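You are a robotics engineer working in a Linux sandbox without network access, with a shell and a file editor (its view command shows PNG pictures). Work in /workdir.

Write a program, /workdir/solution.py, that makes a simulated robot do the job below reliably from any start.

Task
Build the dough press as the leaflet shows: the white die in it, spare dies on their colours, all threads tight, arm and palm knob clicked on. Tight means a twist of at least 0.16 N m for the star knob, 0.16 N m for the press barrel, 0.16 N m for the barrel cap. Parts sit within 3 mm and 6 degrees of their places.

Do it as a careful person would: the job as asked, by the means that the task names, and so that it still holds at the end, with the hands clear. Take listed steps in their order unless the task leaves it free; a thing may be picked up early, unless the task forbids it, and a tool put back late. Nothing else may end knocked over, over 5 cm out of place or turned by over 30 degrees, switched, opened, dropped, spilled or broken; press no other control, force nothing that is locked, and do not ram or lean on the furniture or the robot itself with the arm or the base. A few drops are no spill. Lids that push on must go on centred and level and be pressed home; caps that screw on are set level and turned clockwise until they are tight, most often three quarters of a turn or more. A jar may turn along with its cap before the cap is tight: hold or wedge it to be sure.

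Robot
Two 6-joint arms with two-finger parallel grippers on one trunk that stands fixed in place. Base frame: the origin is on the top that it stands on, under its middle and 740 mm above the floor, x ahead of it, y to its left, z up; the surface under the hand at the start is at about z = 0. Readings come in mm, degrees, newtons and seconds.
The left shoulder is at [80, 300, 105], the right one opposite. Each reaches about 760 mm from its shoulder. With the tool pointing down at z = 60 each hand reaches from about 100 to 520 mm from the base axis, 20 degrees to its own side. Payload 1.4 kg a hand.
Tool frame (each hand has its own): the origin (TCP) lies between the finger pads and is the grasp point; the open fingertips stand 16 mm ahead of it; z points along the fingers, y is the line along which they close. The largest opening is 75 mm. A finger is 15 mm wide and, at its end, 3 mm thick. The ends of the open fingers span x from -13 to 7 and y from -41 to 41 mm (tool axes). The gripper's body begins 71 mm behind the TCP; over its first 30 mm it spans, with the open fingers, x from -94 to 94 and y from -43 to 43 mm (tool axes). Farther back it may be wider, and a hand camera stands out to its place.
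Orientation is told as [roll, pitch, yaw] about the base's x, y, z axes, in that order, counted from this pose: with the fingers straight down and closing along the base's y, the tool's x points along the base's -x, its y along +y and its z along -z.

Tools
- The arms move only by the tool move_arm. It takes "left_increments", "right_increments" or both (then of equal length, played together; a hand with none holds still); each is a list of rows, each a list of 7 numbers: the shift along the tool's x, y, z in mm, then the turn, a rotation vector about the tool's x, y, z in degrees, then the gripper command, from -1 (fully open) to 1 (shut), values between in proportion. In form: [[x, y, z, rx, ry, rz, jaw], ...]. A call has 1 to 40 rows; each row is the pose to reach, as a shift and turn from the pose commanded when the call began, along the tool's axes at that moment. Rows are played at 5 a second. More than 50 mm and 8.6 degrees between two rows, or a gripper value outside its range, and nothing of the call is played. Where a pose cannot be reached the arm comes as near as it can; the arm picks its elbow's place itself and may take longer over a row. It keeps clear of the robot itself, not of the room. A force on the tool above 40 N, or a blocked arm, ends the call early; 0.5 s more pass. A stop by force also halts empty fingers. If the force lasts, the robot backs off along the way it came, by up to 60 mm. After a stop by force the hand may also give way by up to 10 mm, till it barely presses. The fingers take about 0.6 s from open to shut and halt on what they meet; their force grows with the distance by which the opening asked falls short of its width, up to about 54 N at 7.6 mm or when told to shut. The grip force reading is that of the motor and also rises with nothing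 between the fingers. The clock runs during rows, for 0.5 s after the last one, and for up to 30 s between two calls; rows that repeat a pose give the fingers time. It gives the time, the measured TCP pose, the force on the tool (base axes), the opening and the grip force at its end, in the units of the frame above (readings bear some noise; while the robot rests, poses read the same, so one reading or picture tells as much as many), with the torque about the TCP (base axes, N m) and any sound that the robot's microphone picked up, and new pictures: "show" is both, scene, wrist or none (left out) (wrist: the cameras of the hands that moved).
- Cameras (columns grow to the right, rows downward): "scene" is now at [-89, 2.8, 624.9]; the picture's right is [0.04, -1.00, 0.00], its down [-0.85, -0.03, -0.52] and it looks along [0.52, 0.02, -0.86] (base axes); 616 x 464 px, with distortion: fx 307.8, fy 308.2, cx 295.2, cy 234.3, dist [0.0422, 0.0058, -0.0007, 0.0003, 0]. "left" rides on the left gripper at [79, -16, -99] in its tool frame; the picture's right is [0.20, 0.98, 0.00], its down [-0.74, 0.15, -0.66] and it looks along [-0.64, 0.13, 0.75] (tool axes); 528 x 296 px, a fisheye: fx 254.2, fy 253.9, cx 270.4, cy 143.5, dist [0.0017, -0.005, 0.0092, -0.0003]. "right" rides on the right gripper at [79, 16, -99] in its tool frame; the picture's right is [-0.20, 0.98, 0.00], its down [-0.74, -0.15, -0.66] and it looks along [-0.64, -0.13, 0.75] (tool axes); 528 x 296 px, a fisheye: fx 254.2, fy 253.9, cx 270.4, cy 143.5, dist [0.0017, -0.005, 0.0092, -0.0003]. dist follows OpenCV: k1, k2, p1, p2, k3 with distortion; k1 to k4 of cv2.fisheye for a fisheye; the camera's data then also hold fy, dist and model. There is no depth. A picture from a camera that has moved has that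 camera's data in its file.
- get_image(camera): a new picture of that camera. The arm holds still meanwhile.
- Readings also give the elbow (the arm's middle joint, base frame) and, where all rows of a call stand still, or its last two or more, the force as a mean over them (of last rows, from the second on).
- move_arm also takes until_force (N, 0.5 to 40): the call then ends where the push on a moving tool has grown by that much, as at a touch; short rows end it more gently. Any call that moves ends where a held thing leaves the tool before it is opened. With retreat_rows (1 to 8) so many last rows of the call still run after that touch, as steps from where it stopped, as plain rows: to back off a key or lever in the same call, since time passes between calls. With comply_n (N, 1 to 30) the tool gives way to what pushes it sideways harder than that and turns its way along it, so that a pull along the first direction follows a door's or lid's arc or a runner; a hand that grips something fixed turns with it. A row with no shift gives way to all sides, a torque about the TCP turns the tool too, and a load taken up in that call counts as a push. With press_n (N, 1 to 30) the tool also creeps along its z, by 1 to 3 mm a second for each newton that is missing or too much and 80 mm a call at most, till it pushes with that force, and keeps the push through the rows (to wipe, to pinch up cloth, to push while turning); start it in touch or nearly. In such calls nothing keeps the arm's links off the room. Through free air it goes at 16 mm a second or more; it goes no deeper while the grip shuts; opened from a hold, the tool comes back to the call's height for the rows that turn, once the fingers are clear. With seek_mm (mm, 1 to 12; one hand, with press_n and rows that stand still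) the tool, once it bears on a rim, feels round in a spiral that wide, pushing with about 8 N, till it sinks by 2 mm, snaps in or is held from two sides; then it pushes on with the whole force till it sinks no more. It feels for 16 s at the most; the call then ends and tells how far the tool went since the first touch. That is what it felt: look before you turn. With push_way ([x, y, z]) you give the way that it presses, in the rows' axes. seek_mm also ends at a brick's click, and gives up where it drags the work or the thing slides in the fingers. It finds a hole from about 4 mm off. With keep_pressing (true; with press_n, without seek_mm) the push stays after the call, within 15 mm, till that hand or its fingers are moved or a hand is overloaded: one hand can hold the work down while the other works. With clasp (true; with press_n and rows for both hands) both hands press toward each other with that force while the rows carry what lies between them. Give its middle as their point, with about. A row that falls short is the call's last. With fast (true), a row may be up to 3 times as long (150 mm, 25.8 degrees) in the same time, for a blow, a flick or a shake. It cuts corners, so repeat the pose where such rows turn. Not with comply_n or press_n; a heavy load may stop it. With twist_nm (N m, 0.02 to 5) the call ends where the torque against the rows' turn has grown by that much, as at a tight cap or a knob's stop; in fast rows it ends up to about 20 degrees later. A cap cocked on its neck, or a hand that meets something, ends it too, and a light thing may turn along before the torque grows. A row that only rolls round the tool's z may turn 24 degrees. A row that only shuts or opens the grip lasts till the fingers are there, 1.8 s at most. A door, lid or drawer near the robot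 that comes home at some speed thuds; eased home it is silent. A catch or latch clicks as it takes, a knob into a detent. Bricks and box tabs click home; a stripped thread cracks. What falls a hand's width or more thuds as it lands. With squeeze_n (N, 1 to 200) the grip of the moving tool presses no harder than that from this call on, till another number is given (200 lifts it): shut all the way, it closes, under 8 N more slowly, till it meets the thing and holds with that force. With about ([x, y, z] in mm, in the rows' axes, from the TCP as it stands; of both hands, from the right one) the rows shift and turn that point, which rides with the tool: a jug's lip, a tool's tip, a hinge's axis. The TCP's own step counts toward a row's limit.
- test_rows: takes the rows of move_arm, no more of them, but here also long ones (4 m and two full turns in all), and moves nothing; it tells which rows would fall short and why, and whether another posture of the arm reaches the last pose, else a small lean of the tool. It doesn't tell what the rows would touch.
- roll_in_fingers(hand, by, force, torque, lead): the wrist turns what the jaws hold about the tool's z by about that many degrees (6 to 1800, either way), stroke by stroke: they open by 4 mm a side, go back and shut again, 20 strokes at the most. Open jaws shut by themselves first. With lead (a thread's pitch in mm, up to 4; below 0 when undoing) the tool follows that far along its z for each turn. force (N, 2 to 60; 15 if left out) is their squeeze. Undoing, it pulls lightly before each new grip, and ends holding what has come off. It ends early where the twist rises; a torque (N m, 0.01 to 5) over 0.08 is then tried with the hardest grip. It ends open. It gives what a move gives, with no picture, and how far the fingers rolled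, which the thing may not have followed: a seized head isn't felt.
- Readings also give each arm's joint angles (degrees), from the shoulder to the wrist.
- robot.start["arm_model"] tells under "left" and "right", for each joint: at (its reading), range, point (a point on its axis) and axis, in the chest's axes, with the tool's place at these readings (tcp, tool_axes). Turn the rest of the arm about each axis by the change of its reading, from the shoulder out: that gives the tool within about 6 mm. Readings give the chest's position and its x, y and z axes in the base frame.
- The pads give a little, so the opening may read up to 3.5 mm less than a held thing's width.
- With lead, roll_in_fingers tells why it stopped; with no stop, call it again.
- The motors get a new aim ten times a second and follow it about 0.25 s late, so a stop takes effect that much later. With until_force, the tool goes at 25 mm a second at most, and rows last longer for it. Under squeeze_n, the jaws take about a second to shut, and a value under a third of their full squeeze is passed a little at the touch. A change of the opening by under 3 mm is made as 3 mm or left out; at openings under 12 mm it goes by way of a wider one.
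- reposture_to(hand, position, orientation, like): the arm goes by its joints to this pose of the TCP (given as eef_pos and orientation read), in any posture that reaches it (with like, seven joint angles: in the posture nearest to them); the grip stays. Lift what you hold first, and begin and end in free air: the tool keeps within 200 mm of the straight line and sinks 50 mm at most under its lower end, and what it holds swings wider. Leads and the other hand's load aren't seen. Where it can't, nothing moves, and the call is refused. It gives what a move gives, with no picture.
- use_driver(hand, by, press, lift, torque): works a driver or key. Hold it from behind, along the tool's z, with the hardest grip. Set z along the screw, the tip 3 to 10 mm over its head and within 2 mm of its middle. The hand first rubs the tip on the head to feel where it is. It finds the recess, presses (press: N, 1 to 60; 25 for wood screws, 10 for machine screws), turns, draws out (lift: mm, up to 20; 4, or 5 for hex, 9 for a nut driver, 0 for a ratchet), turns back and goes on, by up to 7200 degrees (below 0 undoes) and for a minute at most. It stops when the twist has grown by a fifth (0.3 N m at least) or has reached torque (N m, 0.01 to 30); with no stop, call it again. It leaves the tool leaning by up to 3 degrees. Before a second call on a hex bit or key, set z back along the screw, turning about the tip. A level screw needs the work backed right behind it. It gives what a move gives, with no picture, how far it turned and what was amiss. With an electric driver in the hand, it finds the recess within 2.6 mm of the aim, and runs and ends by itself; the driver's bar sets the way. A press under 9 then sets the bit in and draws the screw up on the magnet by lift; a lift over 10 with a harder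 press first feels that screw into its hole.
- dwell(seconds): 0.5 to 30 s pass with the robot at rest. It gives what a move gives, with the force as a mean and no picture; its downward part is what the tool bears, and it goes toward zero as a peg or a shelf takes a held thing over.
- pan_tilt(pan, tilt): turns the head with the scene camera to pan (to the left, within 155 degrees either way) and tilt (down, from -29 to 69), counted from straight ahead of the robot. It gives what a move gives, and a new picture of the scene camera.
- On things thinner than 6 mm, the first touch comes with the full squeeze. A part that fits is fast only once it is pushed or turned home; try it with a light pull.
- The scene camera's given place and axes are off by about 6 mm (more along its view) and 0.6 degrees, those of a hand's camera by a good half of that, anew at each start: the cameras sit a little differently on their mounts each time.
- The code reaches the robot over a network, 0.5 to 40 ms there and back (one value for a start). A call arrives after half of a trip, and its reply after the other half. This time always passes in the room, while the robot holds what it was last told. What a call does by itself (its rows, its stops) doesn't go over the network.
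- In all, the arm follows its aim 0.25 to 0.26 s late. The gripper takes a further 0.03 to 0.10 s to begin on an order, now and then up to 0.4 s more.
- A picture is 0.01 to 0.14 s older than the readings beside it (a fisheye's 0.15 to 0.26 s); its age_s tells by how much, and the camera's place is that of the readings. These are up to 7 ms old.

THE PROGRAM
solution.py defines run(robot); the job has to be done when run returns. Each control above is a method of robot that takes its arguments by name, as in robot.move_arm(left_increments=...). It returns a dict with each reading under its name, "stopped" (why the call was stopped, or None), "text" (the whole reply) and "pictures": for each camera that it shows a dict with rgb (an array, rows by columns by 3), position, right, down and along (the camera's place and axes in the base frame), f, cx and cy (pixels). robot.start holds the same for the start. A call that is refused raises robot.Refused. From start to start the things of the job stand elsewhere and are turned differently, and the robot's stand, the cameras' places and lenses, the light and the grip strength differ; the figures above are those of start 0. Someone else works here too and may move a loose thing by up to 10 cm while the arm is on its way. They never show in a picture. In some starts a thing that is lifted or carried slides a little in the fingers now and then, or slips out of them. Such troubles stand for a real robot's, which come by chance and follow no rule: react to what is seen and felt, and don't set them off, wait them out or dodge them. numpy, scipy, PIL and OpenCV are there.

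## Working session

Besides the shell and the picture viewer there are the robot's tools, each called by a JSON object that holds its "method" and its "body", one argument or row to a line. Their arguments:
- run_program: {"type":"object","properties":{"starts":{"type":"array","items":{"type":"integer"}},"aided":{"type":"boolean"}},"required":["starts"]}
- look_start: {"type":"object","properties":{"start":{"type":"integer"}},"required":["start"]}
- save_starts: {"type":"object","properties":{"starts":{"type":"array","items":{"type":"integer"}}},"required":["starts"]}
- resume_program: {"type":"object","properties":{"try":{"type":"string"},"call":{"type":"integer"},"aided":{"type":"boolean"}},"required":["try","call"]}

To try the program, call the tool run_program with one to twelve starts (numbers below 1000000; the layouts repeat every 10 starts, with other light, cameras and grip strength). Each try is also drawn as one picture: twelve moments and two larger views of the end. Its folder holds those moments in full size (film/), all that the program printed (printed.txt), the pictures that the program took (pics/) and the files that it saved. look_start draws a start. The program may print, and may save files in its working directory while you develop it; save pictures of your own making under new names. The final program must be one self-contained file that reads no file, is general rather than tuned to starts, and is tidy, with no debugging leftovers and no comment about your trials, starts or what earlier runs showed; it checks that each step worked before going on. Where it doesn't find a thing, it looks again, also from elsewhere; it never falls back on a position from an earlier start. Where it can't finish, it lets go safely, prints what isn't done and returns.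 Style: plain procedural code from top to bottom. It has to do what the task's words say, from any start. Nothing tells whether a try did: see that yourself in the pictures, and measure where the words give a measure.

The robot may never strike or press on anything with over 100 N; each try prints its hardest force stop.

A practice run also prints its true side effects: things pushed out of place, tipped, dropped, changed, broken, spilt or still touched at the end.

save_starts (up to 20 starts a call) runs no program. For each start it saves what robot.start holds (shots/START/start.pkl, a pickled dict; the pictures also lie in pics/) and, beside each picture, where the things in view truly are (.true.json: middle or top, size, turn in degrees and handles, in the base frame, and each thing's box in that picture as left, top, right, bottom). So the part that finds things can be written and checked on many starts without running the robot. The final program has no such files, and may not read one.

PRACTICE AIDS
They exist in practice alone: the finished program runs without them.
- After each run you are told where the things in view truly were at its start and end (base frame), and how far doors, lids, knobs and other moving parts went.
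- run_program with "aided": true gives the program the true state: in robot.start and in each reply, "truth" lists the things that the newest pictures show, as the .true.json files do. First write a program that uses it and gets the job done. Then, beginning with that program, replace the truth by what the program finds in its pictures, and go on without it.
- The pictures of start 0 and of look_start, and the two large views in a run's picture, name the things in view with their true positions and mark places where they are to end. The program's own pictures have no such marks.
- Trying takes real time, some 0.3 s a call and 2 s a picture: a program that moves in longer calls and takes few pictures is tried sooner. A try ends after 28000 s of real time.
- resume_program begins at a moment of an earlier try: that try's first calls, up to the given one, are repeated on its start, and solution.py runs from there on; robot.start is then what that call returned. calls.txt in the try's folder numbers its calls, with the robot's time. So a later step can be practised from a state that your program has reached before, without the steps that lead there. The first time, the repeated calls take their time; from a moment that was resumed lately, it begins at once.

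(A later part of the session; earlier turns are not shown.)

```bash
cd /workdir; cat src/55_motion.py src/60_plan.py src/65_seek.py
```

```text
# ---------------------------------------------------------------- moving the arms
# The joints are springs with friction: a command leads its joint by the friction's share, and by that of a wanted force.

LAG = np.array([0.4, 0.8, 0.95, 0.72, 0.72, 0.62])
STIFFNESS = np.radians([80, 80, 80, 10, 10, 10])
WEIGHTS = {'barrel': 2.3, 'barrel cap': 1.3, 'plunger': 0.8, 'press arm': 1.2, 'drip cup': 0.8}


def act(control, **arguments):
    """Calls a control of the robot and takes in its readings."""
    reply = getattr(JOB['robot'], control)(**arguments)
    if 'left_eef_pos' in reply:
        JOB['reading'] = reply
        for hand in SIDE:
            JOB[hand]['motors'] = inverse(hand, read_pose(hand))
    return reply


def anchor(hand):
    """Commands the pose that the tool has, so that the commanded pose is known again."""
    arm, reading = JOB[hand], JOB['reading']
    arm['command'] = arm['motors']
    act('reposture_to', hand=hand, position=reading[hand + '_eef_pos'], orientation=reading[hand + '_orientation'])
    arm['adrift'] = False


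def play(hand, commands, **options):
    """Plays joint commands as rows; raises if they were cut short or the hand lost its load."""
    arm = JOB[hand]
    for k in range(0, len(commands), 40):
        poses = forward(hand, [arm['command'], *commands[k:k + 40]])
        steps = untwist(inv(poses[:-1]) @ poses[1:])
        fast = bool(norm(steps[:, :3], axis=1).max() > 48 or norm(steps[:, 3:], axis=1).max() > 8)
        rows = np.c_[untwist(inv(poses[0]) @ poses[1:]), np.full(len(steps), 1 - arm['opening'] / 37.5)]
        reply = act('move_arm', **{hand + '_increments': rows.tolist()}, fast=fast, **options)
        arm['command'] = commands[k:k + 40][-1]
        halted = reply['stopped'] or 'out of reach' in reply['text'] and 'a pose was out of reach'
        if halted:
            arm['command'], arm['push'], arm['adrift'] = arm['motors'], np.zeros(6), True
        load = load_of(hand)
        if load and reply[hand + '_opening'] < arm['held width'] - 5:
            note_fall(load[0])
            raise RuntimeError('the %s slipped out of the fingers' % load[0])
        if halted and 'torque grew' in halted:
            break
        if halted:
            raise RuntimeError('the %s arm stopped: %s' % (hand, halted))
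    return reply


def lead_for(hand, q, force):
    """The lead by which the joints bear the load's weight and push the load, or else the fingertips, with a force."""
    load = load_of(hand)
    at = apply(forward(hand, q) @ load[1], SHAPES[load[0]]['middle'][None])[0] if load else forward(hand, q)[:3, 3]
    force = np.add(force, (0, 0, WEIGHTS.get(load[0], 0.2) if load else 0))
    return joint_twists(hand, q)[0].T @ np.r_[force, np.radians(np.cross(at, force))] * 0.0573 / STIFFNESS


def steer(hand, way, rest=2, force=(0, 0, 0), **options):
    """Follows true joint angles, one for each row, with a lead against friction and for a force."""
    arm = JOB[hand]
    if arm['adrift']:
        anchor(hand)
    bend, before = posture(hand) - arm['motors'], arm['motors']
    lead = arm['sag'] + np.clip(arm['command'] - before - arm['push'] - arm['sag'], -2 * LAG, 2 * LAG)
    here, heading, commands = before, np.zeros(6), []
    for q in np.array(way) - bend:
        moving = abs(q - here) > 0.05
        heading = np.where(moving, np.sign(q - here), heading)
        lead = np.where(moving & (heading * (lead - arm['sag']) < 0.6 * LAG), arm['sag'] + 0.9 * heading * LAG, lead)
        here = np.where(moving, q, here)
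        commands.append(here + lead)
    push = lead_for(hand, way[-1], force)
    commands = commands + np.linspace(arm['push'], push, len(commands) + 1)[1:]
    arm['push'] = push
    reply = play(hand, [*commands] + [commands[-1]] * rest, **options)
    if rest > 1 and not np.any(force):
        surprise = np.clip(arm['command'] - arm['motors'] - push - heading * LAG - arm['sag'], -0.7, 0.7)
        arm['sag'] = np.clip(arm['sag'] + 0.45 * surprise * (heading * (arm['motors'] - before) > 0.5), -1.2, 1.2)
    return reply


def paced(hand, way, mm):
    """Cuts a way into rows of at most so many mm, easing in and out."""
    poses = forward(hand, way)
    steps = untwist(inv(poses[:-1]) @ poses[1:])
    lengths = np.max([norm(steps[:, :3], axis=1), 3 * norm(steps[:, 3:], axis=1), 4 * abs(np.diff(way, axis=0)[:, :5]).max(1)], 0)
    marks = np.r_[0, np.cumsum(lengths + 1e-6)]
    count = int(marks[-1] / mm + 0.6) + 1 + (marks[-1] > mm)
    ramp = np.arange(1, count + 1)
    pace = np.minimum(1, np.minimum(ramp / 2, ramp[::-1] / 2.5))
    return np.stack([np.interp(np.cumsum(pace) / pace.sum() * marks[-1], marks, joint) for joint in np.transpose(way)], 1)


def travel(hand, goal, rest=2):
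    steer(hand, paced(hand, find_way(hand, goal), 46 if load_of(hand) else 56), rest)


def line_to(hand, T):
    """The joint angles along the straight line from the tool to a pose."""
    start = where(hand)
    return joints_for(hand, start @ twist(np.linspace(0, 1, 12)[:, None] * untwist(inv(start) @ T)))


def glide(hand, T, mm=12, **options):
    way = line_to(hand, T)
    if slack(hand, way[-1]) < -6:
        raise RuntimeError('a pose is beyond the %s arm' % hand)
    return steer(hand, paced(hand, way, mm), **options)


def draw_back(hand, T, rest):
    """Moves the tool straight towards a pose, as far as the joints allow."""
    way = line_to(hand, T)
    steer(hand, paced(hand, way[:max(2, np.cumprod(slack(hand, way) > -5).sum())], 12), rest)


def settle(hand, T, across, upright):
    """Corrects the tool's place, twice at most, till it is within these tolerances."""
    for _ in range(2):
        if norm((where(hand) - T)[:3, 3] / (across, across, upright)) < 1:
            break
        glide(hand, T, rest=1)


def relax(hand):
    """Lets the arm stop pushing."""
    arm = JOB[hand]
    rows = 1 + int(abs(arm['push']).sum() / 7)
    arm['push'] = lead_for(hand, posture(hand), 0)
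    play(hand, np.linspace(arm['command'], arm['motors'] + arm['sag'] + arm['push'], rows + 1)[1:])


def set_jaws(hand, opening, squeeze=200):
    if JOB[hand]['adrift']:
        anchor(hand)
    JOB[hand]['opening'] = float(opening)
    return play(hand, [JOB[hand]['command']], squeeze_n=squeeze)[hand + '_opening']


def park(hand):
    if abs(posture(hand) - PARKED).max() > 8:
        travel(hand, PARKED, 0)


# ---------------------------------------------------------------- choosing grips
# A grip is the tool's pose in the part's frame. Round parts may be taken from any side and set down in any turn.

def grips(heights, depth, tilts, width, headings=(0,), x=0.0, seating=0.0):
    """Grips whose pads meet the part at these heights, so far ahead of the TCP, with the tool tilted about its closing line."""
    return [{'pose': shift(x, 0, height) @ turn('z', heading) @ turn('y', -tilt) @ DOWN @ shift(z=-depth), 'depth': depth,
             'width': width, 'cost': (tilt / 25) ** 2, 'seating': seating}
            for height, tilt, heading in itertools.product(heights, tilts, headings)]


BARRED = 1000.0
ARM_RING = 90.0
MILD = (-40, -30, -20, -10, 0, 10, 20, 30, 40)
STEEP = MILD + (-75, -62, -50, 50, 62, 75)
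ACROSS_AXIS = (-88, -75, -68, -62, -55, 55, 62, 68, 75, 88)
GRIPS = {**dict.fromkeys([*POCKETS, 'white die'], grips([9], 12.5, MILD, 46) + grips([10], 11.5, MILD, 46, seating=2)),
         'cleaning pin': grips([48], 5, STEEP, 13) + grips([48], 13, ACROSS_AXIS, 13, seating=2),
         'drip cup': grips([22], 5, STEEP, 52),
         'press arm': grips([8], 11.5, MILD, 31.6, (0, 180))
         + grips([8], 11.5, MILD[::2], 66, np.add.outer((0, 180), (-50, -25, 0, 25, 50)).ravel(), ARM_RING, BARRED),
         'star knob': grips([14], 9.5, STEEP, 36), 'barrel': grips([45, 60], 2, STEEP + (88,), 53),
         'plunger': grips([88], 4, STEEP, 9.8) + grips([68], 4, (-10, -5, 0, 5, 10), 9.8, seating=BARRED)
         + grips([88], 11, ACROSS_AXIS, 9.8, seating=2),
         'barrel cap': grips([10, 12], 10, STEEP, 60), 'palm knob': grips([23.5], 8, STEEP, 40)}

# Each part: what it goes on, its place there, the rims on its way (their height above that place, and how far the part
# must sink past them to count as in), and how it is made fast.
STEPS = {**{name: ('stand', shift(x, POCKET_ROW, POCKET_FLOOR), [(4, 1.3)], 'laid') for name, x in POCKETS.items()},
         'cleaning pin': ('stand', shift(*PIN_BLOCK, 17.5), [(20.5, 2.5)], 'laid'),
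         'drip cup': ('stand', shift(*PRESS_AXIS, POCKET_FLOOR), [(4, 1.8)], 'laid'),
         'press arm': ('stand', shift(*POST, 95), [(25, 2.5), (10.3, 2.5)], 'clicked'),
         'star knob': ('stand', shift(*POST, 107), [(13, 2)], 'screwed'),
         'white die': ('press arm', shift(ARM_RING, 0, 14.8), [(4.9, 1.5)], 'laid'),
         'barrel': ('press arm', shift(ARM_RING, 0, 12.4), [(14.4, 2.5), (7.3, 0.8)], 'screwed'),
         'plunger': ('barrel', shift(z=14.4), [(70.6, 2.5)], 'laid'),
         'barrel cap': ('barrel', shift(z=73), [(45, 2.5), (12, 2)], 'screwed'),
         'palm knob': ('plunger', shift(z=101), [(14, 2)], 'clicked')}


def column(name, key):
    return np.array([grip[key] for grip in GRIPS[name]])


def turns_of(name, step):
    """The turns about its axis that make no difference to a part."""
    return np.zeros(1) if name == 'press arm' else np.arange(0, 360.0, step)


def hover(name):
    """The height over its seat at which a part is clear of all rims; the cap's hole lies deep in its skirt."""
    return STEPS[name][2][0][0] + (26 if name == 'barrel cap' else 14)


def wide(name):
    return min(75, column(name, 'width').max() + (45 if name == 'plunger' else 20))


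def backed_off(name, grip):
    """The grip drawn back along the fingers till their tips are clear of the part; the plunger's rod may stay between them."""
    points = apply(inv(grip), SHAPES[name]['edges'][::5, :3])
    ahead = np.where(abs(points[..., 0] + 10) < 45, points[..., 2], np.inf).min(-1)
    return grip @ shift(z=np.maximum(ahead - TIP - 16, -40 if name == 'plunger' else -np.inf))


def whim(shape):
    """Random costs that grow with each failed try, so that the next one is made differently."""
    return np.random.default_rng(JOB['tries']).uniform(0, 3 * JOB['tries'], shape)


def strain_of(hand, poses, opening, *skip):
    """What it costs to pass through tool poses, the first of them at the work; rows are choices.

    A hand that holds its part already may go a little nearer to the limits.
    """
    q = joints_for(hand, poses)
    spare, leeway = slack(hand, q).min(-1), 4 if load_of(hand) else 2
    costs = np.full(spare.shape, BARRED)
    able = spare > -leeway
    if able.any():
        q, spare = q[able], spare[able]
        gap = room(hand, q, opening, skip=skip, finger_worth=5, others=[PARKED]).min(-1)
        costs[able] = (BARRED * (gap < 4 - 3 * leeway) + (np.maximum(22 - gap, 0) / 7) ** 2
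                       + (np.maximum(10 - spare, 0) / 5) ** 2 + 6 * np.maximum(-spare, 0)
                       + (q[:, 0, 5] / 90) ** 2 + ((q[:, 0, 4] - 90) / 45) ** 2 + (np.maximum(60 - q[:, 0, 2], 0) / 25) ** 2)
    return costs


def handling_costs(hand, name, pose, grip, rise, sunk=0.0):
    """The cost of taking or leaving a part at these poses with these grips."""
    at = shift(z=sunk) @ pose @ grip
    away = shift(z=sunk) @ pose @ backed_off(name, grip)
    return strain_of(hand, np.stack([at, (at + away) / 2, away, shift(z=rise) @ at], -3), wide(name), name)


def cloth_risk(name, tool):
    """How much nearer than 16 mm the napkin is to the fingertips or to what lies between them."""
    tips = np.array([(x, y * wide(name) / 2, TIP) for x in (-6, 6) for y in (-1, -0.7, 0, 0.7, 1)])
    return np.maximum(16 - napkin_gap(apply(tool, tips)).min(-1), 0)


def taking_costs(hand, name, pose):
    """For each grip and each side of the part."""
    grip = turn('z', turns_of(name, 15)) @ column(name, 'pose')[:, None]
    return handling_costs(hand, name, pose, grip, 30) + column(name, 'cost')[:, None] + cloth_risk(name, pose @ grip)


def seat_of(name):
    parent, seat = STEPS[name][:2]
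    return where(parent) @ seat


def seating_costs(hand, name, grip):
    """For each of these grips and each turn of the part on its seat.

    An arm is less steady when it reaches far, and a thread needs room to be turned clockwise.
    """
    fastening = STEPS[name][3]
    seats = seat_of(name) @ turn('z', turns_of(name, 10))
    costs = handling_costs(hand, name, seats, grip[:, None], hover(name), 2.5 if fastening == 'laid' else 0.5)
    costs += (max(norm(seats[0, :2, 3] - (60, 300 * SIDE[hand])) - 400, 0) / 30) ** 2
    if fastening == 'screwed':
        turning = strain_of(hand, (seats @ grip[:, None])[:, :, None], wide(name), name)
        stroke = np.cumprod([np.roll(turning, k, 1) < 12 for k in range(1, 10)], 0).sum(0)
        costs = costs + 0.5 * (9 - stroke) + BARRED * (stroke < 4)
    return costs


def free_places(name, lying=False):
    """Level places where a part can stand or lie for a while, the roomiest first."""
    x, y = np.mgrid[40:570:6.0, -350:510:6.0]
    height, edge = support(x, y)
    points = np.stack([x, y, height + 6], -1)
    gaps = np.min([clearance(points, [name]), distance(TRUNK['solids'], points) - 30, napkin_gap(points) - 20,
                   norm(points - middle_of('holder'), axis=-1) - 22, np.where(edge < 7, 0, FAR)], 0)
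    middles = np.mgrid[15:len(x) - 15:2, 15:len(x.T) - 15:2].reshape(2, -1)
    places, rests = [], resting_poses(name, lying)[::2]
    for rest in rests[(lean(rests) > 80) == lying]:
        footprint = apply(rest, edge_points(SHAPES[name], shift(100, 0, -3000) @ rest))[:, :2]
        least = gaps[tuple(middles[:, :, None] + np.unique(np.round(footprint / 6).astype(int), axis=0).T[:, None])].min(1)
        merit = np.where(least > 16, least - 0.05 * abs(y[tuple(middles)] - where('stand')[1, 3] + 100), -BARRED)
        for _ in range(4 if lying else 14):
            if merit.max() > -BARRED:
                i, j = middles[:, merit.argmax()]
                merit[norm(middles.T - (i, j), axis=1) < 9] = -BARRED
                places.append(shift(x[i, j], y[i, j], height[i, j]) @ rest)
    return places


def plan(name):
    """The hand and grip with which to take a part, and the place to set it down if it has to be taken anew (else None)."""
    pose, sides = where(name), turns_of(name, 15)
    taking = {hand: taking_costs(hand, name, pose) + whim((len(GRIPS[name]), 1)) + whim(len(sides)) for hand in SIDE}
    seating = {hand: seating_costs(hand, name, column(name, 'pose')).min(1) + column(name, 'cost') + column(name, 'seating')
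               for hand in SIDE}
    choices = [(taking[hand].min(1) + seating[hand], hand, None) for hand in SIDE]
    for lying, fair in [(False, 10)] * (name != 'cleaning pin') + [(True, BARRED)]:
        for place in free_places(name, lying) if min(costs.min() for costs, _, _ in choices) > fair else []:
            there = {hand: taking_costs(hand, name, place).min(1) for hand in SIDE}
            onward = min((there[hand] + seating[hand]).min() for hand in SIDE)
            detour = 8 + 0.005 * norm((place - pose)[:2, 3])
            choices += [(taking[hand].min(1) + there[hand] + onward + detour, hand, place) for hand in SIDE]
    costs, hand, place = min(choices, key=lambda choice: choice[0].min())
    if costs.min() >= BARRED:
        raise RuntimeError('found no grip for the %s' % name)
    grip = GRIPS[name][costs.argmin()]
    return hand, {**grip, 'pose': turn('z', sides[taking[hand][costs.argmin()].argmin()]) @ grip['pose']}, place


# ---------------------------------------------------------------- keeping track of the table

def find_anew(names, picture):
    """Looks for things afresh; those that the picture does not show are taken to be where they were."""
    before = {name: (thing['pose'], JOB['cov'][thing['rows'], thing['rows']].copy(), thing['on'])
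              for name, thing in JOB['things'].items() if name in names}
    for name in names:
        lose(name)
    scan(picture, names)
    for name in names:
        if lost(name) or name in JOB['done'] and norm(offset(name)[:2]) < 12:
            believe(name, *before[name])
        elif name in JOB['done']:
            JOB['done'].remove(name)


def review(picture):
    """Follows the loose things that are no longer where they were."""
    if spot('stand', picture, (0, NUDGED)) is False:
        find_anew(['stand'], picture)
    movable = [name for name in known_things() if loose(name) or name in (*FIXTURES[1:], *POCKETS) and not holder_of(name)]
    fits = {name: match(name, picture, spread(1.5, 1.5)) for name in movable}
    find_anew([name for name, seen in fits.items() if seen and seen['amount'] > 25 and seen['match'] < 0.55], picture)


def turn_head(pan, tilt):
    return take_in('scene', act('pan_tilt', pan=float(pan), tilt=float(tilt))['pictures']['scene'])


def look_over(picture):
    """Finds all that is lost in a picture of the head camera."""
    review(picture)
    scan(picture, ['stand'])
    if not lost('stand'):
        scan(picture, FIXTURES)
        scan(picture, STEPS)


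def survey():
    """Raises the arms and looks over the whole table; the head ends facing the stand."""
    for hand in SIDE:
        park(hand)
    picture = turn_head(25, 58)
    look_over(picture)
    chart(picture)
    if any(map(lost, SHAPES)):
        look_over(turn_head(-22, 60))
    if lost('stand'):
        raise RuntimeError('the stand is not to be seen')
    look_over(turn_head(angle(*(middle_of('stand') - where('head')[:3, 3])[1::-1]) - 8, 57))


def calibrate(hand):
    """Learns an arm's errors by looking at the stand from two places."""
    park(other_hand(hand))
    for along, near in ((-100, 260), (70, 200)):
        point = apply(where('stand'), np.array([[along * SIDE[hand], 0, PLATE_TOP]]))[0]
        watch(hand, point, ['stand'], hand + ' camera' if near < 250 else None, near)
        picture = look(hand)
        if not spot('stand', picture):
            forget_bends(hand, 1)
            raise RuntimeError('the %s hand does not see the stand where it was' % hand)
        spot(hand + ' board', picture, least=0.6)


def fold_napkin(near):
    """Pinches the napkin's edge next to a place, if a hand gets there, and lays it back towards the napkin's middle."""
    cloth = JOB['napkin']
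    edge = cloth[norm(cloth - near, axis=1).argmin()]
    way = np.r_[unit(cloth.mean(0) - edge), 0]
    inward, headings, tilts = (a.ravel() for a in np.meshgrid((35, 45, 55), np.arange(0, 360, 15), np.arange(0, 61, 10)))
    tips = shift(*edge, 1.5 + 5 * np.sin(np.radians(tilts))) @ shift(*np.outer(way, inward))
    pinch = tips @ turn('z', headings) @ turn('y', -tilts) @ DOWN @ shift(z=-TIP)
    stops = shift(*(np.outer((0, 0, 60, 60, 60), way) + np.outer((0, 60, 55, 30, 95), (0, 0, 1))).T) @ pinch[:, None]
    hand = 'left' if edge[1] > 0 else 'right'
    costs = strain_of(hand, stops, 44) + (tilts / 30) ** 2 + ((inward - 40) / 12) ** 2 + whim(len(tilts))
    if costs.min() >= BARRED:
        return
    pinch, above, carried, laid, clear = stops[costs.argmin()]
    park(other_hand(hand))
    JOB[hand]['opening'] = 44.0
    travel(hand, joints_for(hand, above))
    glide(hand, pinch, 8, force=(0, 0, -1))
    if set_jaws(hand, 0, 20) < 20:
        glide(hand, above, rest=0)
        glide(hand, carried, rest=0)
        glide(hand, laid)
        above = clear
    set_jaws(hand, 55)
    glide(hand, above, rest=0)
    survey()


def look_closely(name):
    """Has a hand's camera tell which way round a part lies."""
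    hand = 'left' if middle_of(name)[1] > 0 else 'right'
    park(other_hand(hand))
    if watch(hand, middle_of(name), [name], near=220):
        find_anew([name], look(hand))
    JOB['last'].pop(name, None)


def seek(name):
    """Finds a lost part: with the head camera, then with the hands' cameras, and at last under the napkin."""
    if lost(name):
        survey()
    for aside in ((170, -110), (170, 110), (-90, 140), (-90, -140)):
        point = np.r_[np.clip(expected(name) + aside, TABLE[0] + 100, JOB['walls'] - 130), 10]
        hand = 'left' if point[1] > 0 else 'right'
        if lost(name):
            park(other_hand(hand))
        if lost(name) and watch(hand, point, [], near=270):
            picture = look(hand)
            spot('stand', picture, (0, NUDGED))
            scan(picture, [name])
    if lost(name) and JOB['not at'].pop(name, None) and JOB['tries'] % 2:
        survey()
    for _ in range(3):
        if lost(name) and napkin_gap(expected(name)) < 280:
            fold_napkin(expected(name))
    if lost(name):
        raise RuntimeError('the %s is not to be found' % name)
```

```bash
cd /workdir; cat src/70_handle.py src/80_run.py
```

```text
# ---------------------------------------------------------------- taking and leaving parts

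def hand_over(name, to, cov):
    """From now on the thing goes with another."""
    T, _, known = relative(name, to)
    believe(name, T, known + cov, to)


def aim(name, pose):
    """The tool pose that brings a held part to a pose."""
    return pose @ inv(JOB['things'][name]['pose'])


def grasp(name, hand, grip):
    """Closes a hand on a part; tells whether the part was where it was thought to be."""
    park(other_hand(hand))
    JOB[hand]['opening'] = 75.0
    doubt(name, spread(1.5, 1))
    ready = backed_off(name, grip['pose'])
    for _ in range(3):
        travel(hand, joints_for(hand, where(name) @ ready), 3)
        picture = look(hand)
        if not spot(name, picture):
            JOB['not at'].setdefault(name, []).append(middle_of(name)[:2])
            lose(name)
            scan(picture, [name])
            return False
        if norm((where(name) @ ready - where(hand))[:3, 3]) < 9:
            break
    JOB[hand]['opening'] = wide(name)
    glide(hand, where(name) @ ready @ shift(z=12), rest=1)
    for short in (4.5, 0):
        glide(hand, where(name) @ grip['pose'] @ shift(z=-short))
    settle(hand, where(name) @ grip['pose'], 1.8, 1.4)
    width = set_jaws(hand, 0)
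    if not -5 < width - grip['width'] < 3:
        doubt(name, SLID)
        raise RuntimeError('missed the %s' % name)
    JOB[hand].update({'held width': width, 'grip': grip['pose']})
    off = untwist(relative(name, hand)[0] @ grip['pose']) * (1, 0, 1, 0, 1, 0)
    carry = adjoint(grip['pose'] @ shift(z=grip['depth']))
    believe(name, twist(off) @ inv(grip['pose']), carry @ spread((1.5, 0.3, 1.5), (0.6, 2.5, 1.5)) @ carry.T, hand)
    return True


def let_go(name, hand, on, cov):
    grip = inv(JOB['things'][name]['pose'])
    hand_over(name, on, cov)
    set_jaws(hand, wide(name))
    draw_back(hand, where(name) @ backed_off(name, grip), 3)


def study(name, cameras):
    """Looks at a part and at what it is to go on; tells whether the part is seen."""
    doubt(name, spread(0.3, 0.3))
    press_seen, part_seen = [], []
    for camera in cameras:
        picture = look(camera)
        press_seen.append(spot('stand', picture, (0, NUDGED)))
        for other in ('press arm', 'barrel', 'plunger'):
            if other in JOB['done']:
                press_seen.append(spot(other, picture))
        part_seen.append(spot(name, picture, (0, SLID)))
    if False in press_seen and True not in press_seen and not spot('stand', look('scene'), (0, NUDGED)):
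        raise RuntimeError('the stand is not where it was')
    return any(part_seen)


def offset(name):
    """A part's place over its seat."""
    return (inv(seat_of(name)) @ where(name))[:3, 3]


def note_fall(name):
    """A part that left the fingers over its seat has dropped on to that; elsewhere it has to be looked for."""
    parent, seat, rims, fastening = STEPS[name]
    if norm(offset(name)[:2]) > 6:
        lose(name)
    else:
        height = 0 if fastening == 'laid' else min(offset(name)[2], rims[-1][0] - 2)
        believe(name, seat @ shift(z=height), spread((2, 2, 5), 4), parent)


def set_down(name, hand, place):
    grip = inv(JOB['things'][name]['pose'])
    places = place @ turn('z', turns_of(name, 10))
    place = places[handling_costs(hand, name, places, grip, 30).argmin()]
    travel(hand, joints_for(hand, aim(name, shift(z=25) @ place)), 3)
    spot(name, look(hand))
    glide(hand, aim(name, shift(z=5) @ place), rest=0)
    glide(hand, aim(name, shift(z=-2.5) @ place), 3)
    landed = shift(*(where(name) - place)[:2, 3]) @ place
    let_go(name, hand, None, spread(1, 1))
    believe(name, landed, resting_doubt(name, landed))


def over_seat(name, heading, height, aside=(0, 0, 0)):
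    return aim(name, shift(*aside) @ seat_of(name) @ turn('z', heading) @ shift(z=height))


RASTER = [(0, 0)] + [(out, across * (-1) ** k) for k, (out, across) in enumerate(
    [(0, 1.5), (0, 1.5), (0.7, 1.5), (0.7, 2), (-0.7, 2), (-0.7, 2), (-1.4, 2), (-1.4, 2.5), (0, 2.5), (1.4, 2.5), (1.4, 2.5),
     (2.1, 2.5), (2.1, 3), (0.7, 3), (-0.7, 3), (-2.1, 3), (-2.1, 3), (-2.8, 3), (0, 3), (2.8, 3)])]


def feel_in(name, hand, heading, rim, sink):
    """Lowers the part past a rim; if it bears on it, slides it lightly to and fro till it sinks.

    A die needs only to be centred: the fingertips may bear on the rim, and it drops in when it is let go.
    """
    if offset(name)[2] > rim + 4:
        glide(hand, over_seat(name, heading, rim + 3), 8, rest=3)
        study(name, SIDE)
    settle(hand, over_seat(name, heading, rim + 2), 0.6, 1.5)
    glide(hand, over_seat(name, heading, rim - 4.5), 2, rest=3, force=(0, 0, -0.3))
    outward = unit((seat_of(name) - shift(60, 300 * SIDE[hand]))[:3, 3] * (1, 1, 0))
    drag = 0.8
    for k, (out, across) in enumerate(RASTER):
        study(name, SIDE if k % 4 == 0 else [other_hand(hand)])
        if offset(name)[2] < rim - sink or SHAPES[name] is DIE and k > 2 and norm(offset(name)[:2]) < 1:
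            return
        aside = out * outward + across * np.cross([0, 0, 1], outward)
        way = unit((seat_of(name)[:3, 3] + aside - where(name)[:3, 3]) * (1, 1, 0))
        glide(hand, over_seat(name, heading, offset(name)[2] - 2, aside), 2, rest=3, force=drag * way - (0, 0, 1))
        drag = np.clip(drag + 0.15 * (seat_of(name)[:3, 3] + aside - where(name)[:3, 3]) @ way, 0, 3)
    raise RuntimeError('the %s does not go in' % name)


def press(hand, force, rest=2):
    return glide(hand, shift(z=-0.5 * np.sign(force)) @ where(hand), rest=rest, force=(0, 0, -force))


def holder_of(name):
    return JOB['things'][name]['on'] if JOB['things'][name]['on'] in SIDE else None


def bring(name):
    """Takes a part, by way of the table if need be, into a hand that can seat it."""
    folds = 0
    for _ in range(8):
        if holder_of(name):
            return holder_of(name)
        seek(name)
        if strayed(name) or lean(where(name)) > 45:
            look_closely(name)
        hand, grip, place = plan(name)
        if folds < 2 and cloth_risk(name, where(name) @ grip['pose']) > 7:
            folds += 1
            fold_napkin(middle_of(name)[:2])
            continue
        if grasp(name, hand, grip):
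            draw_back(hand, shift(z=30) @ where(hand), 0)
            if place is not None:
                set_down(name, hand, place)
    raise RuntimeError('could not get a good grip on the %s' % name)


def observe(name, hand, height):
    """Has the other hand watch a part's seat; tells whether the part is seen."""
    lowered = shift(z=-offset(name)[2]) @ where(hand)
    postures = list(joints_for(hand, np.array([where(hand), lowered, lowered @ shift(z=-40)])))
    placed = watch(other_hand(hand), seat_of(name)[:3, 3] + (0, 0, height), [name, STEPS[name][0]], hand + ' camera', others=postures)
    return study(name, [hand, other_hand(hand) if placed else 'scene'])


def line_up(name, hand):
    """Brings the held part over its seat; returns the turn in which it is to go on."""
    costs = seating_costs(hand, name, inv(JOB['things'][name]['pose'])[None])[0]
    if costs.min() >= BARRED:
        put_aside(hand)
        raise RuntimeError('the %s cannot be seated with this grip' % name)
    heading = turns_of(name, 10)[np.argmin(costs + whim(len(costs)))]
    travel(hand, joints_for(hand, over_seat(name, heading, hover(name))), 3)
    observe(name, hand, np.mean(STEPS[name][2], 0)[0])
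    return heading


def put_aside(hand):
    """Sets down what a hand holds, at a free place."""
    name, held = load_of(hand)
    places = free_places(name) + free_places(name, True)
    costs = [handling_costs(hand, name, place @ turn('z', turns_of(name, 10)), inv(held), 30).min() + lean(place) / 3
             for place in places]
    if not places or min(costs) >= BARRED:
        raise RuntimeError('found no place for the %s' % name)
    set_down(name, hand, places[np.argmin(costs)])


def lay_in(name, hand, heading):
    glide(hand, over_seat(name, heading, -1.5), 8)
    let_go(name, hand, STEPS[name][0], spread(1.5, 1.5))


def click_on(name, hand, heading):
    glide(hand, over_seat(name, heading, max(0, offset(name)[2] - 5)), 3, rest=0)
    for force in (5, 10, 16, 22, 28, 34):
        if 'heard' in press(hand, force)['text']:
            break
    relax(hand)
    let_go(name, hand, STEPS[name][0], spread(1.5, 1.5))
    doubt('stand', NUDGED / 4)


PITCHES = {'star knob': 1.25, 'barrel': 2.0, 'barrel cap': 2.0}
FIRM = 0.5


def swing(name, hand, grip, headings, heights, pace=56, **options):
    """Turns the tool about the seat's axis, from one heading and height to another."""
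    poses = seat_of(name) @ turn('z', np.linspace(*headings, 30)) @ shift(z=np.linspace(*heights, 30)) @ grip
    return steer(hand, paced(hand, joints_for(hand, poses), pace), **options)


def stroke_ends(name, hand, grip, heading):
    """The headings between which the hand can turn the part."""
    ends = []
    for way in (1, -1):
        headings = heading + way * np.arange(0, 220, 5.0)
        poses = seat_of(name) @ turn('z', headings) @ shift(z=[[0], [8]]) @ grip
        costs = strain_of(hand, poses[..., None, :, :], wide(name), name).max(0)
        ends.append(headings[max(0, np.cumprod(costs < 15).sum() - 1)])
    return ends


def screw_on(name, hand, heading):
    """Turns the part in strokes till the twist rises, and then makes sure that it is tight."""
    parent, seat = STEPS[name][:2]
    press(hand, 2)
    press(hand, 4, 3)
    study(name, SIDE)
    park(other_hand(hand))
    grip, height = inv(JOB['things'][name]['pose']), offset(name)[2]
    believe(name, seat @ shift(z=height), spread((0.4, 0.4, 2), 0.7), parent)
    first, last = stroke_ends(name, hand, JOB[hand]['grip'], heading)
    start, torque, droop, to_go = heading, 0, 0, 1.5 * 360 * max(height, 4) / PITCHES[name]
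    for stroke in itertools.count():
        if set_jaws(hand, 0, 22) < JOB[hand]['held width'] - 6:
            raise RuntimeError('missed the %s' % name)
        droop = np.clip(droop + 0.6 * (height - (inv(seat_of(name)) @ where(hand) @ inv(grip))[2, 3]), -2, 7)
        lower = max(0, height - PITCHES[name] * (start - last) / 360)
        reply = swing(name, hand, grip, (start, last), (height, lower), 22, rest=1, force=(0, 0, -(stroke < 2)), twist_nm=0.3)
        held = inv(seat_of(name)) @ where(hand) @ inv(grip)
        end = last + (angle(held[1, 0], held[0, 0]) - last + 90) % 360 - 90
        height, to_go = np.interp(end, (last, start), (lower, height)), to_go - max(start - end, 40)
        if reply['stopped'] or reply[hand + '_wrist_torque'][2] > 0.25:
            set_jaws(hand, 0)
            for _ in range(6):
                reply = swing(name, hand, grip, (end, end - 1.5), (height, height))
                end, torque = end - 1.5, reply[hand + '_wrist_torque'][2]
                if torque > FIRM:
                    break
            relax(hand)
        set_jaws(hand, wide(name))
        if torque > FIRM or to_go < 0:
            break
        start, grip = first, JOB[hand]['grip']
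        swing(name, hand, grip, (end, start), (height, height + droop))
        settle(hand, seat_of(name) @ turn('z', start) @ shift(z=height + droop) @ grip, 2, 1.5)
        relax(hand)
    swing(name, hand, grip, (end, heading), (height, height), rest=0)
    draw_back(hand, seat_of(name) @ turn('z', heading) @ shift(z=height) @ backed_off(name, grip), 3)
    JOB['things'][name]['pose'] = seat @ shift(z=height)
    doubt('stand', NUDGED / 4)
    if torque < FIRM:
        raise RuntimeError('the %s does not get tight' % name)
    observe(name, hand, SHAPES[name]['middle'][2] / 2)


FASTEN = {'laid': lay_in, 'clicked': click_on, 'screwed': screw_on}


# ---------------------------------------------------------------- the job

def engaged(name):
    """Whether a part is past the last rim on its way, and only has to be made fast."""
    parent, _, rims, fastening = STEPS[name]
    return fastening != 'laid' and JOB['things'][name]['on'] == parent and norm(offset(name)[:2]) < 3 and offset(name)[2] < rims[-1][0] - 1


def take_hold_again(name):
    """Grips a part on its seat; returns the hand and the part's turn."""
    costs = {hand: seating_costs(hand, name, column(name, 'pose')) + (2 * column(name, 'cost') + column(name, 'seating'))[:, None]
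             for hand in SIDE}
    hand = min(SIDE, key=lambda hand: costs[hand].min())
    style, k = np.unravel_index(costs[hand].argmin(), costs[hand].shape)
    heading = turns_of(name, 10)[k]
    JOB['things'][name]['pose'] = STEPS[name][1] @ turn('z', heading) @ shift(z=offset(name)[2])
    if costs[hand].min() >= BARRED or not grasp(name, hand, GRIPS[name][style]):
        raise RuntimeError('cannot take hold of the %s again' % name)
    return hand, heading


def seated(name):
    T, allowed = inv(seat_of(name)) @ where(name), 2.4 + 0.3 * JOB['tries']
    return max(norm(T[:2, 3]), abs(T[2, 3]), lean(T) / 1.4) < allowed


def check_seat(name, hand):
    """Makes sure that a part that was let go sits in its place; in doubt it is looked at from elsewhere."""
    parent, seat = STEPS[name][:2]
    seen = study(name, SIDE)
    if not seen or not seated(name):
        doubt(name, spread(1, 2))
        watch(hand, middle_of(name), [name, parent], other_hand(hand) + ' camera')
        if not study(name, [hand, other_hand(hand), 'scene']):
            find_anew([name], look('scene'))
    if not seated(name):
        raise RuntimeError('the %s is not in its place' % name)
    T = inv(seat_of(name)) @ where(name)
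    believe(name, seat @ turn('z', angle(T[1, 0], T[0, 0])), spread(0.4, (0.4, 0.4, 0.7)), parent)


def fit_part(name):
    _, _, rims, fastening = STEPS[name]
    if engaged(name):
        hand, heading = take_hold_again(name)
    else:
        hand = bring(name)
        heading = line_up(name, hand)
        for rim, sink in rims:
            feel_in(name, hand, heading, rim, sink)
    FASTEN[fastening](name, hand, heading)
    check_seat(name, hand)
    JOB['done'].append(name)


def withdraw(hand):
    """Gets a hand clear of the work: a held part goes straight up, empty fingers open and go straight back."""
    load = load_of(hand)
    if abs(posture(hand) - PARKED).max() < 8:
        return
    if JOB[hand]['adrift']:
        anchor(hand)
    relax(hand)
    if load:
        over = offset(load[0])
        draw_back(hand, shift(z=max(10, hover(load[0]) - over[2]) if norm(over[:2]) < 15 else 10) @ where(hand), 2)
    else:
        set_jaws(hand, min(75, JOB['reading'][hand + '_opening'] + 18))
        if room(hand, posture(hand), JOB[hand]['opening']) < 20:
            draw_back(hand, where(hand) @ shift(z=-45), 2)
    park(hand)


def attempt(action, *arguments):
    """Carries out an action; tells whether it went well."""
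    try:
        action(*arguments)
    except (RuntimeError, ValueError, JOB['robot'].Refused) as trouble:
        print('trouble:', trouble)
        return False
    return True


def persist(action, *arguments):
    """Tries an action several times, with the hands withdrawn and the table looked over in between."""
    for tries in range(6):
        JOB['tries'] = tries
        if attempt(action, *arguments):
            JOB['tries'] = 0
            return True
        for hand in 2 * sorted(SIDE, key=lambda hand: bool(load_of(hand))):
            attempt(withdraw, hand)
            forget_bends(hand, 0.07)
        attempt(survey)
        for hand in SIDE:
            if load_of(hand) and tries > 1:
                attempt(put_aside, hand)
    return False


def run(robot):
    JOB.update(robot=robot, reading=robot.start)
    start_belief()
    for hand in SIDE:
        spot(hand, take_in(hand, robot.start['pictures'][hand]))
    picture = take_in('scene', robot.start['pictures']['scene'])
    for names in (FIXTURES[:1], FIXTURES):
        scan(picture, names)
    going = persist(survey) and all(persist(calibrate, hand) for hand in ('right', 'left'))
    for _ in range(len(STEPS) + 5):
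        review(look('scene'))
        to_do = [name for name in STEPS if name not in JOB['done']]
        if not going or not to_do:
            break
        going = persist(fit_part, to_do[0])
    for hand in SIDE:
        if load_of(hand):
            attempt(put_aside, hand)
        attempt(park, hand)
    print('not done: ' + ', '.join(to_do) if to_do else 'the dough press is built')
```

```bash
cd /workdir/dev; ls; cat build.py f1.py; cat hooks.py 2>/dev/null | head -150
```

```text
an3.py
an3_005_start15.pkl
an3_005_start3.pkl
an4.py
base.py
build.py
c1.py
c2.py
c3.py
c4.py
c5.py
crop.py
data.py
ds.py
e1.py
e2.py
e3.py
e4.py
e5.py
e6.py
e7.py
ed.py
f1.py
geo1.py
geo2.py
geo3.py
geo4.py
geo5.py
hb.py
hooks.py
lib.py
mont.py
nap.py
nap2.py
nap3.py
parts.py
r1.py
r2.py
r3.py
r4.py
r5.py
r6.py
r7.py
r8.py
s1.py
s2.py
s3.py
s4.py
sim.py
src_019
src_022
stand_fit.pkl
t1.py
t10.py
t11.py
t12.py
t13.py
t14.py
t15.py
t16.py
t2.py
t3.py
t4.py
t5.py
t6.py
t7.py
t8.py
t9.py
v.py
vis.py
x1.py
x2.py
x3.py
x4.py
x5.py
x6.py
x7.py
zm.py
zn.py
zoom.py
"""build.py final | build.py exp.py [snapshot.pkl]"""
import glob,sys,base64,zlib,pickle
s=''.join(open(f).read() for f in sorted(glob.glob('/workdir/src/*.py'))).rstrip()+'\n'
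if sys.argv[1]!='final':
    s+=open('/workdir/dev/hooks.py').read()
    if len(sys.argv)>2:
        b=base64.b64encode(zlib.compress(open(sys.argv[2],'rb').read())).decode()
        s+=f"import base64,zlib\ndef restore(robot):\n    JOB.update(pickle.loads(zlib.decompress(base64.b64decode('{b}'))),robot=robot,reading=robot.start);DEV['n']={int(sys.argv[2][-7:-4])}\n"
    s+=open(sys.argv[1]).read()
open('/workdir/solution.py','w').write(s);compile(s,'solution.py','exec');print(len(s.split('\n')),'lines')
DEV['most']=5
run=guarded(run)

# ================= DEV ONLY
import pickle, time, traceback, os
np.set_printoptions(precision=1,suppress=True,linewidth=220)
DEV={'n':0,'log':open('log.txt','w'),'pics':[],'t0':time.time(),'truth':{},'k':0}
TRUE={'dough press stand':'stand','dough press leaflet':'leaflet','die board':'left board','press parts board':'right board','steel drip cup':'drip cup','press plunger':'plunger','press barrel':'barrel',**{c+' press die':c+' die' for c in('red','yellow','green','blue','white')}}
def log(*a):
    print('[%d %.0fs]'%(DEV['n'],JOB['reading']['time']),*a,file=DEV['log']);DEV['log'].flush()
def say(*a): log(*a);print('[%d]'%DEV['n'],*a)
def true_pose(n,t):
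    R=turn('z',t['yaw']+(90 if n=='leaflet' else 0));c=t['centre']
    if n in('stand','leaflet','left board','right board'): return shift(c[0],c[1],0)@R
    return shift(*c)@R@shift(-53.5*(n=='press arm'),0,-t['size'][2]/2)
def brief(T): return '(%.1f %.1f %.1f | %.1f %.1f yaw %.1f)'%(*T[:3,3],np.degrees(T[0,2]),np.degrees(T[1,2]),angle(T[1,0],T[0,0]))
_act=act
def act(control,**k):
    DEV['n']+=1
    r=_act(control,**k)
    for t in r.get('truth') or []: DEV['truth'][TRUE.get(t['name'],t['name'])]=dict(t,n=DEV['n'])
    extra=[l for l in r['text'].split('\n') if not l.startswith(('time:','left_','right_','chest','head pan','left joints','right joints')) and l.strip()]
    if control!='get_image':
        h=k.get('hand') or ('left' if 'left_increments' in k else 'right')
        o={a:(np.round(b,2).tolist() if a in('push_way','about') else b) for a,b in k.items() if 'increments' not in a and a not in('hand','position','orientation')}
        log('  ',control[:4],h[0],len(k.get(h+'_increments',[])),o or '',where(h)[:3,3],'e',JOB[h]['motors'].round(0),'F',r[h+'_wrist_force'],r[h+'_wrist_torque'],'op',r[h+'_opening'],' / '.join(extra)[:400])
    return r
_take_in=take_in
def take_in(camera,picture):
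    p=_take_in(camera,picture);p['fits']=[];p['n']=DEV['n'];flush_pics();DEV['pics'].append(p)
    pickle.dump(({k:v for k,v in JOB.items() if k!='robot' and k!='reading'},{k:v for k,v in JOB['reading'].items() if k!='pictures'},{k:p[k] for k in p if k not in('smooth','channels','level','ridges','fits','maps')},DEV['truth']),open('v%03d.pkl'%DEV['n'],'wb'))
    return p
def flush_pics():
    for p in DEV['pics']:
        im=cv2.resize(np.ascontiguousarray(p['rgb'][...,::-1]),None,fx=2,fy=2,interpolation=cv2.INTER_CUBIC)
        for f in p['fits']:
            for u,g in zip(f['pixels'],f['hits']):
                x,y=np.round((u+.5)*2-.5).astype(int)
                if 0<=x<im.shape[1]-1 and 0<=y<im.shape[0]-1: im[y:y+2,x:x+2]=(0,255,0) if g>.4 else (255,0,255)
        cv2.imwrite('v%03d.jpg'%p['n'],im[::-1,::-1] if p['model']=='fisheye' else im)
    DEV['pics']=[]
_match=match
def match(name,picture,*a,**k):
    f=_match(name,picture,*a,**k);DEV['last']=f
    if f: picture.setdefault('fits',[]).append(f)
    return f
_spot=spot
def spot(name,picture,*a,**k):
    before=relative(name,picture['camera'])[0];r=_spot(name,picture,*a,**k);f=DEV['last']
    d=untwist(inv(before)@relative(name,picture['camera'])[0]);t=DEV['truth'].get(name);e=''
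    if t and t['n']==picture.get('n'):
        c=apply(where(name),np.array([[53.5*(name=='press arm'),0,t['size'][2]/2]]))[0];e='err %s tilt %.0f/%s'%(c-t['centre'],lean(where(name)),t.get('tilt',0))
    log('spot',name,picture['camera'][:5],r,'m %.2f n %d s %.1f'%(f['match'],f['amount'],f['strain']) if f else '','d',d,e)
    return r
def snapshot(tag):
    pickle.dump({k:v for k,v in JOB.items() if k!='robot' and k!='reading'},open('snap%03d.pkl'%DEV['n'],'wb'));log('SNAP',tag)
def guarded(f):
    def run(robot):
        try: f(robot)
        except Exception: say(traceback.format_exc()[-900:])
        flush_pics();pickle.dump(DEV.get('steers'),open('steers.pkl','wb'));say('real %.0f s, sim %.0f s, cpu %.0f s'%(time.time()-DEV['t0'],JOB['reading']['time'],time.process_time()))
    return run
_glide=glide
def glide(hand,T,*a,**k):
    r=_glide(hand,T,*a,**k);l=load_of(hand)
    if l and norm(offset(l[0])[:2])<12:
        S=seat_of(l[0]);w=inv(S)@T@l[1]
        log('      want',w[:3,3],'got',offset(l[0]),'tilt',np.degrees((inv(S)@where(l[0]))[:2,2]),'f',np.array(k.get('force',0)),'lead',JOB[hand]['command']-JOB[hand]['motors'])
    return r
def seen(name): 
    t=DEV['truth'].get(name,{});return '%s c=%s yaw %s tilt %s (call %s)'%(name,t.get('centre'),t.get('yaw'),t.get('tilt'),t.get('n'))
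_swing=swing
def swing(name,h,grip,hs,*c,**k):
    A=seat_of(name);r=_swing(name,h,grip,hs,*c,**k);a,b=hs
    w=inv(A@turn('z',b))@where(h)@inv(grip)
    if b<a: log('      swing %.0f short %.1f'%(b-a,angle(w[1,0],w[0,0])),w[:3,3],'h %.1f'%c[0][1],'tq',r[h+'_wrist_torque'],'grip',r[h+'_grip_force'],'STOP' if r['stopped'] else '')
    return r
_study=study
def study(name,cameras):
    r=_study(name,cameras);T=inv(seat_of(name))@where(name);c=relative(name,STEPS[name][0])[2]
    log('  == STUDY',name,offset(name),'tilt',np.degrees(T[:2,2]),'sd',np.sqrt(np.diag(c))[:3].round(2).tolist(),seen(name));return r
_steer=steer
def steer(hand,way,rest=2,force=(0,0,0),**k):
    a=JOB[hand];m0=a['motors'].copy();sag=a['sag'].copy();r=_steer(hand,way,rest,force,**k);l=load_of(hand)
    DEV.setdefault('steers',[]).append(dict(n=DEV['n'],hand=hand,way=np.array(way),m0=m0,m=a['motors'],c=a['command'],push=a['push'],sag=sag,rest=rest,force=np.array(force),load=l,u=lead_for(hand,posture(hand),(0,0,1))-lead_for(hand,posture(hand),0),q=posture(hand)))
    return r
def traced(name,show=lambda r:''):
    f=globals()[name]
    def g(*a,**k):
        w=[x if isinstance(x,(str,float,int)) else '.' for x in a];log('>>',name,*w)
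        if name=='fit_part': snapshot(a[0])
        r=f(*a,**k);log('<<',name,*w,show(r));return r
    globals()[name]=g
for _n in ('survey','calibrate','fold_napkin','fit_part','withdraw','put_aside','set_down','take_hold_again','check_seat','feel_in','let_go'): traced(_n)
traced('grasp',str);traced('line_up',str);traced('watch',str)
traced('plan',lambda r:(r[0],round(angle(np.hypot(r[1]['pose'][0,2],r[1]['pose'][1,2]),-r[1]['pose'][2,2])),r[1]['width'],None if r[2] is None else brief(r[2])))
_scan=scan
def scan(picture,names):
    was=[n for n in names if lost(n)];_scan(picture,names);picture['fits']=[f for f in picture.get('fits',[]) if f['match']>.5]
    def err(n):
        t=DEV['truth'].get(n);return (apply(where(n),np.array([[53.5*(n=='press arm'),0,t['size'][2]/2]]))[0]-t['centre'])[:2].round().tolist() if t else middle_of(n)
    if was: log('SCAN',picture['camera'],{n:None if lost(n) else err(n) for n in was})
def attempt(action,*a):
    try: action(*a)
    except (RuntimeError,ValueError,JOB['robot'].Refused) as e:
        say('TROUBLE',a,str(e)[:300]);DEV['troubles']=DEV.get('troubles',0)+1
        if DEV['troubles']>DEV.get('most',99): raise Exception('too many troubles')
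        return False
    return True
```

```bash
cd /workdir; ls; ls -d tries/* runs/* 2>/dev/null | tail -12; cat dev/ed.py dev/r8.py dev/v.py; cat dev/x7.py
```

```text
dev
pics
runs
shots
solution.py
src
start0
truth_tab.py
runs/021_start210
runs/021_start211
runs/021_start213
runs/021_start214
runs/022_start220
runs/022_start221
runs/022_start223
runs/022_start224
runs/023_start230
runs/023_start235
runs/023_start237
runs/023_start238
def sub(p,a,b,n=1):
    p='/workdir/src/'+p;s=open(p).read();assert s.count(a)>=1,(p,a);assert n==0 or s.count(a)==n,(p,a,s.count(a));open(p,'w').write(s.replace(a,b))
from lib import *
def loadv(s,n):
    J,r,p,T=pickle.load(open(sorted(glob.glob(f'/workdir/runs/*_start{s}'))[-1]+f'/v{n:03d}.pkl','rb'))
    JOB.clear();JOB.update({'fallen':set(),**J});JOB['reading']=r;JOB['tries']=0
    return {**prepare(p),'camera':p['camera'],'arms':p['arms']},T
def views(s,name,lo,hi,hand=True):
    out=[]
    for f in sorted(glob.glob(sorted(glob.glob(f'/workdir/runs/*_start{s}'))[-1]+'/v*.pkl')):
        n=int(f[-7:-4])
        if lo<=n<=hi:
            J,r,p,T=pickle.load(open(f,'rb'))
            if name in T and T[name]['n']==n and (p['camera']!='scene camera')==hand: out.append(n)
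    return out
if __name__=='__main__':
    ims=[]
    for s,name,lo,hi in ((238,'star knob',55,186),(237,'plunger',120,146),(230,'star knob',95,106),(230,'star knob',344,350),(238,'palm knob',268,280),(238,'plunger',198,220)):
        for n in views(s,name,lo,hi)[:7]:
            pic,T=loadv(s,n);t=T[name];c=apply(inv(where(pic['camera'])),np.array([t['centre']],float));u=project(pic,c)[0]
            w=int(min(250,2.9*SHAPES[name]['size']*254/norm(c)))
            im=cv2.resize(cv2.getRectSubPix(np.ascontiguousarray(pic['rgb'][...,::-1]),(w,w),tuple(map(float,u))),(200,200),interpolation=cv2.INTER_CUBIC)[::-1,::-1].copy()
            im=(255*(im/255.)**.7).astype(np.uint8);cv2.putText(im,'%d:%d t%d'%(s,n,t.get('tilt',0)),(3,15),0,.5,(0,0,255));ims.append(im)
    while len(ims)%8: ims.append(ims[0]*0)
    cv2.imwrite('/tmp/a.png',np.vstack([np.hstack(ims[k:k+8]) for k in range(0,len(ims),8)]))
import sys,cv2,numpy as np,glob
ims=[]
for a in sys.argv[1:]:
    s,ns=a.split(':')
    for n in ns.split(','):
        im=cv2.imread(sorted(glob.glob(f'/workdir/runs/*_start{s}'))[-1]+f'/v{int(n):03d}.jpg');im=cv2.resize(im,(792,444)) if im.shape[0]<700 else cv2.resize(im[100:790],(792,444))
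        cv2.putText(im,f'{s}:{n}',(4,18),0,.6,(0,255,255),2);ims.append(im)
if len(ims)%2: ims.append(ims[0]*0)
cv2.imwrite('/tmp/a.png',np.vstack([np.hstack(ims[k:k+2]) for k in range(0,len(ims),2)]))
DEV['rng']=np.random.default_rng(int(time.time()*1000)%100000)
_act2=act
def act(control,**k):
    h=DEV.get('drop')
    if h and control=='move_arm' and len(k.get(h+'_increments',[]))>6:
        rows=np.array(k[h+'_increments']);r=int(DEV['rng'].integers(1,5));DEV['drop']=None
        rows=rows[:r+4];rows[r:,6]=max(-1,1-(JOB[h]['held width']+14)/37.5);k[h+'_increments']=rows.tolist()
        log('DROP at row',r,(forward(h,JOB[h]['command'])@twist(rows[r,:6]))[:3,3])
        reply=dict(_act2(control,**k));reply['stopped']='dropped';reply[h+'_opening']=0.0;return reply
    return _act2(control,**k)
def seat_of(name):
    parent,seat=STEPS[name][:2];return (where('stand') if parent=='stand' else seat_of(parent))@seat
def body_map(n):
    rng=DEV['rng'];out=[]
    for hand in SIDE:
        park(hand);T0=forward(hand,JOB[hand]['command']);k=0
        for _ in range(200000):
            q=np.array([rng.uniform(-95,125),rng.uniform(-50,10),rng.uniform(115,165),rng.uniform(-10,83),rng.uniform(35,145),rng.uniform(-112,112)])
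            T=forward(hand,q)
            if not 15<T[2,3]<150 or T[2,2]>-.4 or slack(hand,q)<1: continue
            c,r=arm_balls(hand,q,60)
            g=min((distance(POLE,c)-r).min(),(norm(c[LINKS:,None]-c[None,:4],axis=-1)-r[:4]-r[LINKS:,None]).min(),(distance(BASES[hand],c[LINKS:])-r[LINKS:]).min())
            if not -5<g<15 or (c[:,2]-r).min()<0: continue
            way=rng.normal(size=6)*(8,2,2,5,5,10)+(0,22,-28,0,0,0);way[0]-=10*(q[0]>45)
            Q=q+np.linspace(1,0,26)[:,None]*way;lead=np.linspace(JOB[hand]['command'],Q[0],12)[1:-1];Q=np.r_[lead,Q]
            if slack(hand,Q[10:]).min()<1: continue
            rows=np.c_[untwist(inv(T0)@forward(hand,Q)),np.full(len(Q),-.6)]
            try: t=JOB['robot'].test_rows(**{hand+'_increments':rows.tolist()})['text']
            except JOB['robot'].Refused as e: log('refused',str(e)[:200]);continue
            out.append((hand,Q,t));k+=1
            if k>=n: break
    pickle.dump(out,open('out.pkl','wb'))
def drop_it(name):
    hand=bring(name);DEV['drop']=hand;line_up(name,hand)
def recover(name):
    hand=bring(name);costs=seating_costs(hand,name,inv(JOB['things'][name]['pose'])[None])[0]
    say('RECOVERED',name,hand,'cost %.0f'%costs.min())
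    if name=='cleaning pin': return fit_part(name)
    line_up(name,hand);say('  over seat: lean %.0f'%lean(where(name)),middle_of(name),seen(name));put_aside(hand)
def few(n,action,name):
    for tries in range(n):
        JOB['tries']=tries
        if attempt(action,name): JOB['tries']=0;return True
        for hand in 2*sorted(SIDE,key=lambda hand:bool(load_of(hand))): attempt(withdraw,hand)
        attempt(survey)
    JOB['tries']=0
@guarded
def run(robot):
    JOB.update(robot=robot, reading=robot.start)
    start_belief()
    for hand in SIDE: spot(hand, take_in(hand, robot.start['pictures'][hand]))
    picture = take_in('scene', robot.start['pictures']['scene'])
    for names in (FIXTURES[:1], FIXTURES): scan(picture, names)
    persist(survey);body_map(22)
    all(persist(calibrate, hand) for hand in ('right', 'left'))
    gone=set()
    for name in ('cleaning pin','star knob','plunger','barrel cap','palm knob','drip cup','barrel','palm knob','star knob'):
        if JOB['reading']['time']>1350: break
        if name in gone: continue
        snapshot(name);few(1,drop_it,name);DEV['drop']=None;t=DEV['truth'].get(name,{})
        say('LANDED',seen(name),'believed',None if lost(name) else (middle_of(name),round(lean(where(name)))))
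        if t.get('tilt',0)>130:
            gone.add(name);c=np.array(t['centre'],float);h='left' if c[1]>0 else 'right';park(other_hand(h))
            for b in (None,h+' camera'):
                if watch(h,c,[name],b,200): look(h)
            continue
        if not few(2,recover,name): gone.add(name);say('NOT RECOVERED',seen(name))
        for hand in SIDE:
            if load_of(hand) and not attempt(put_aside,hand): lose(load_of(hand)[0]);set_jaws(hand,75)
```

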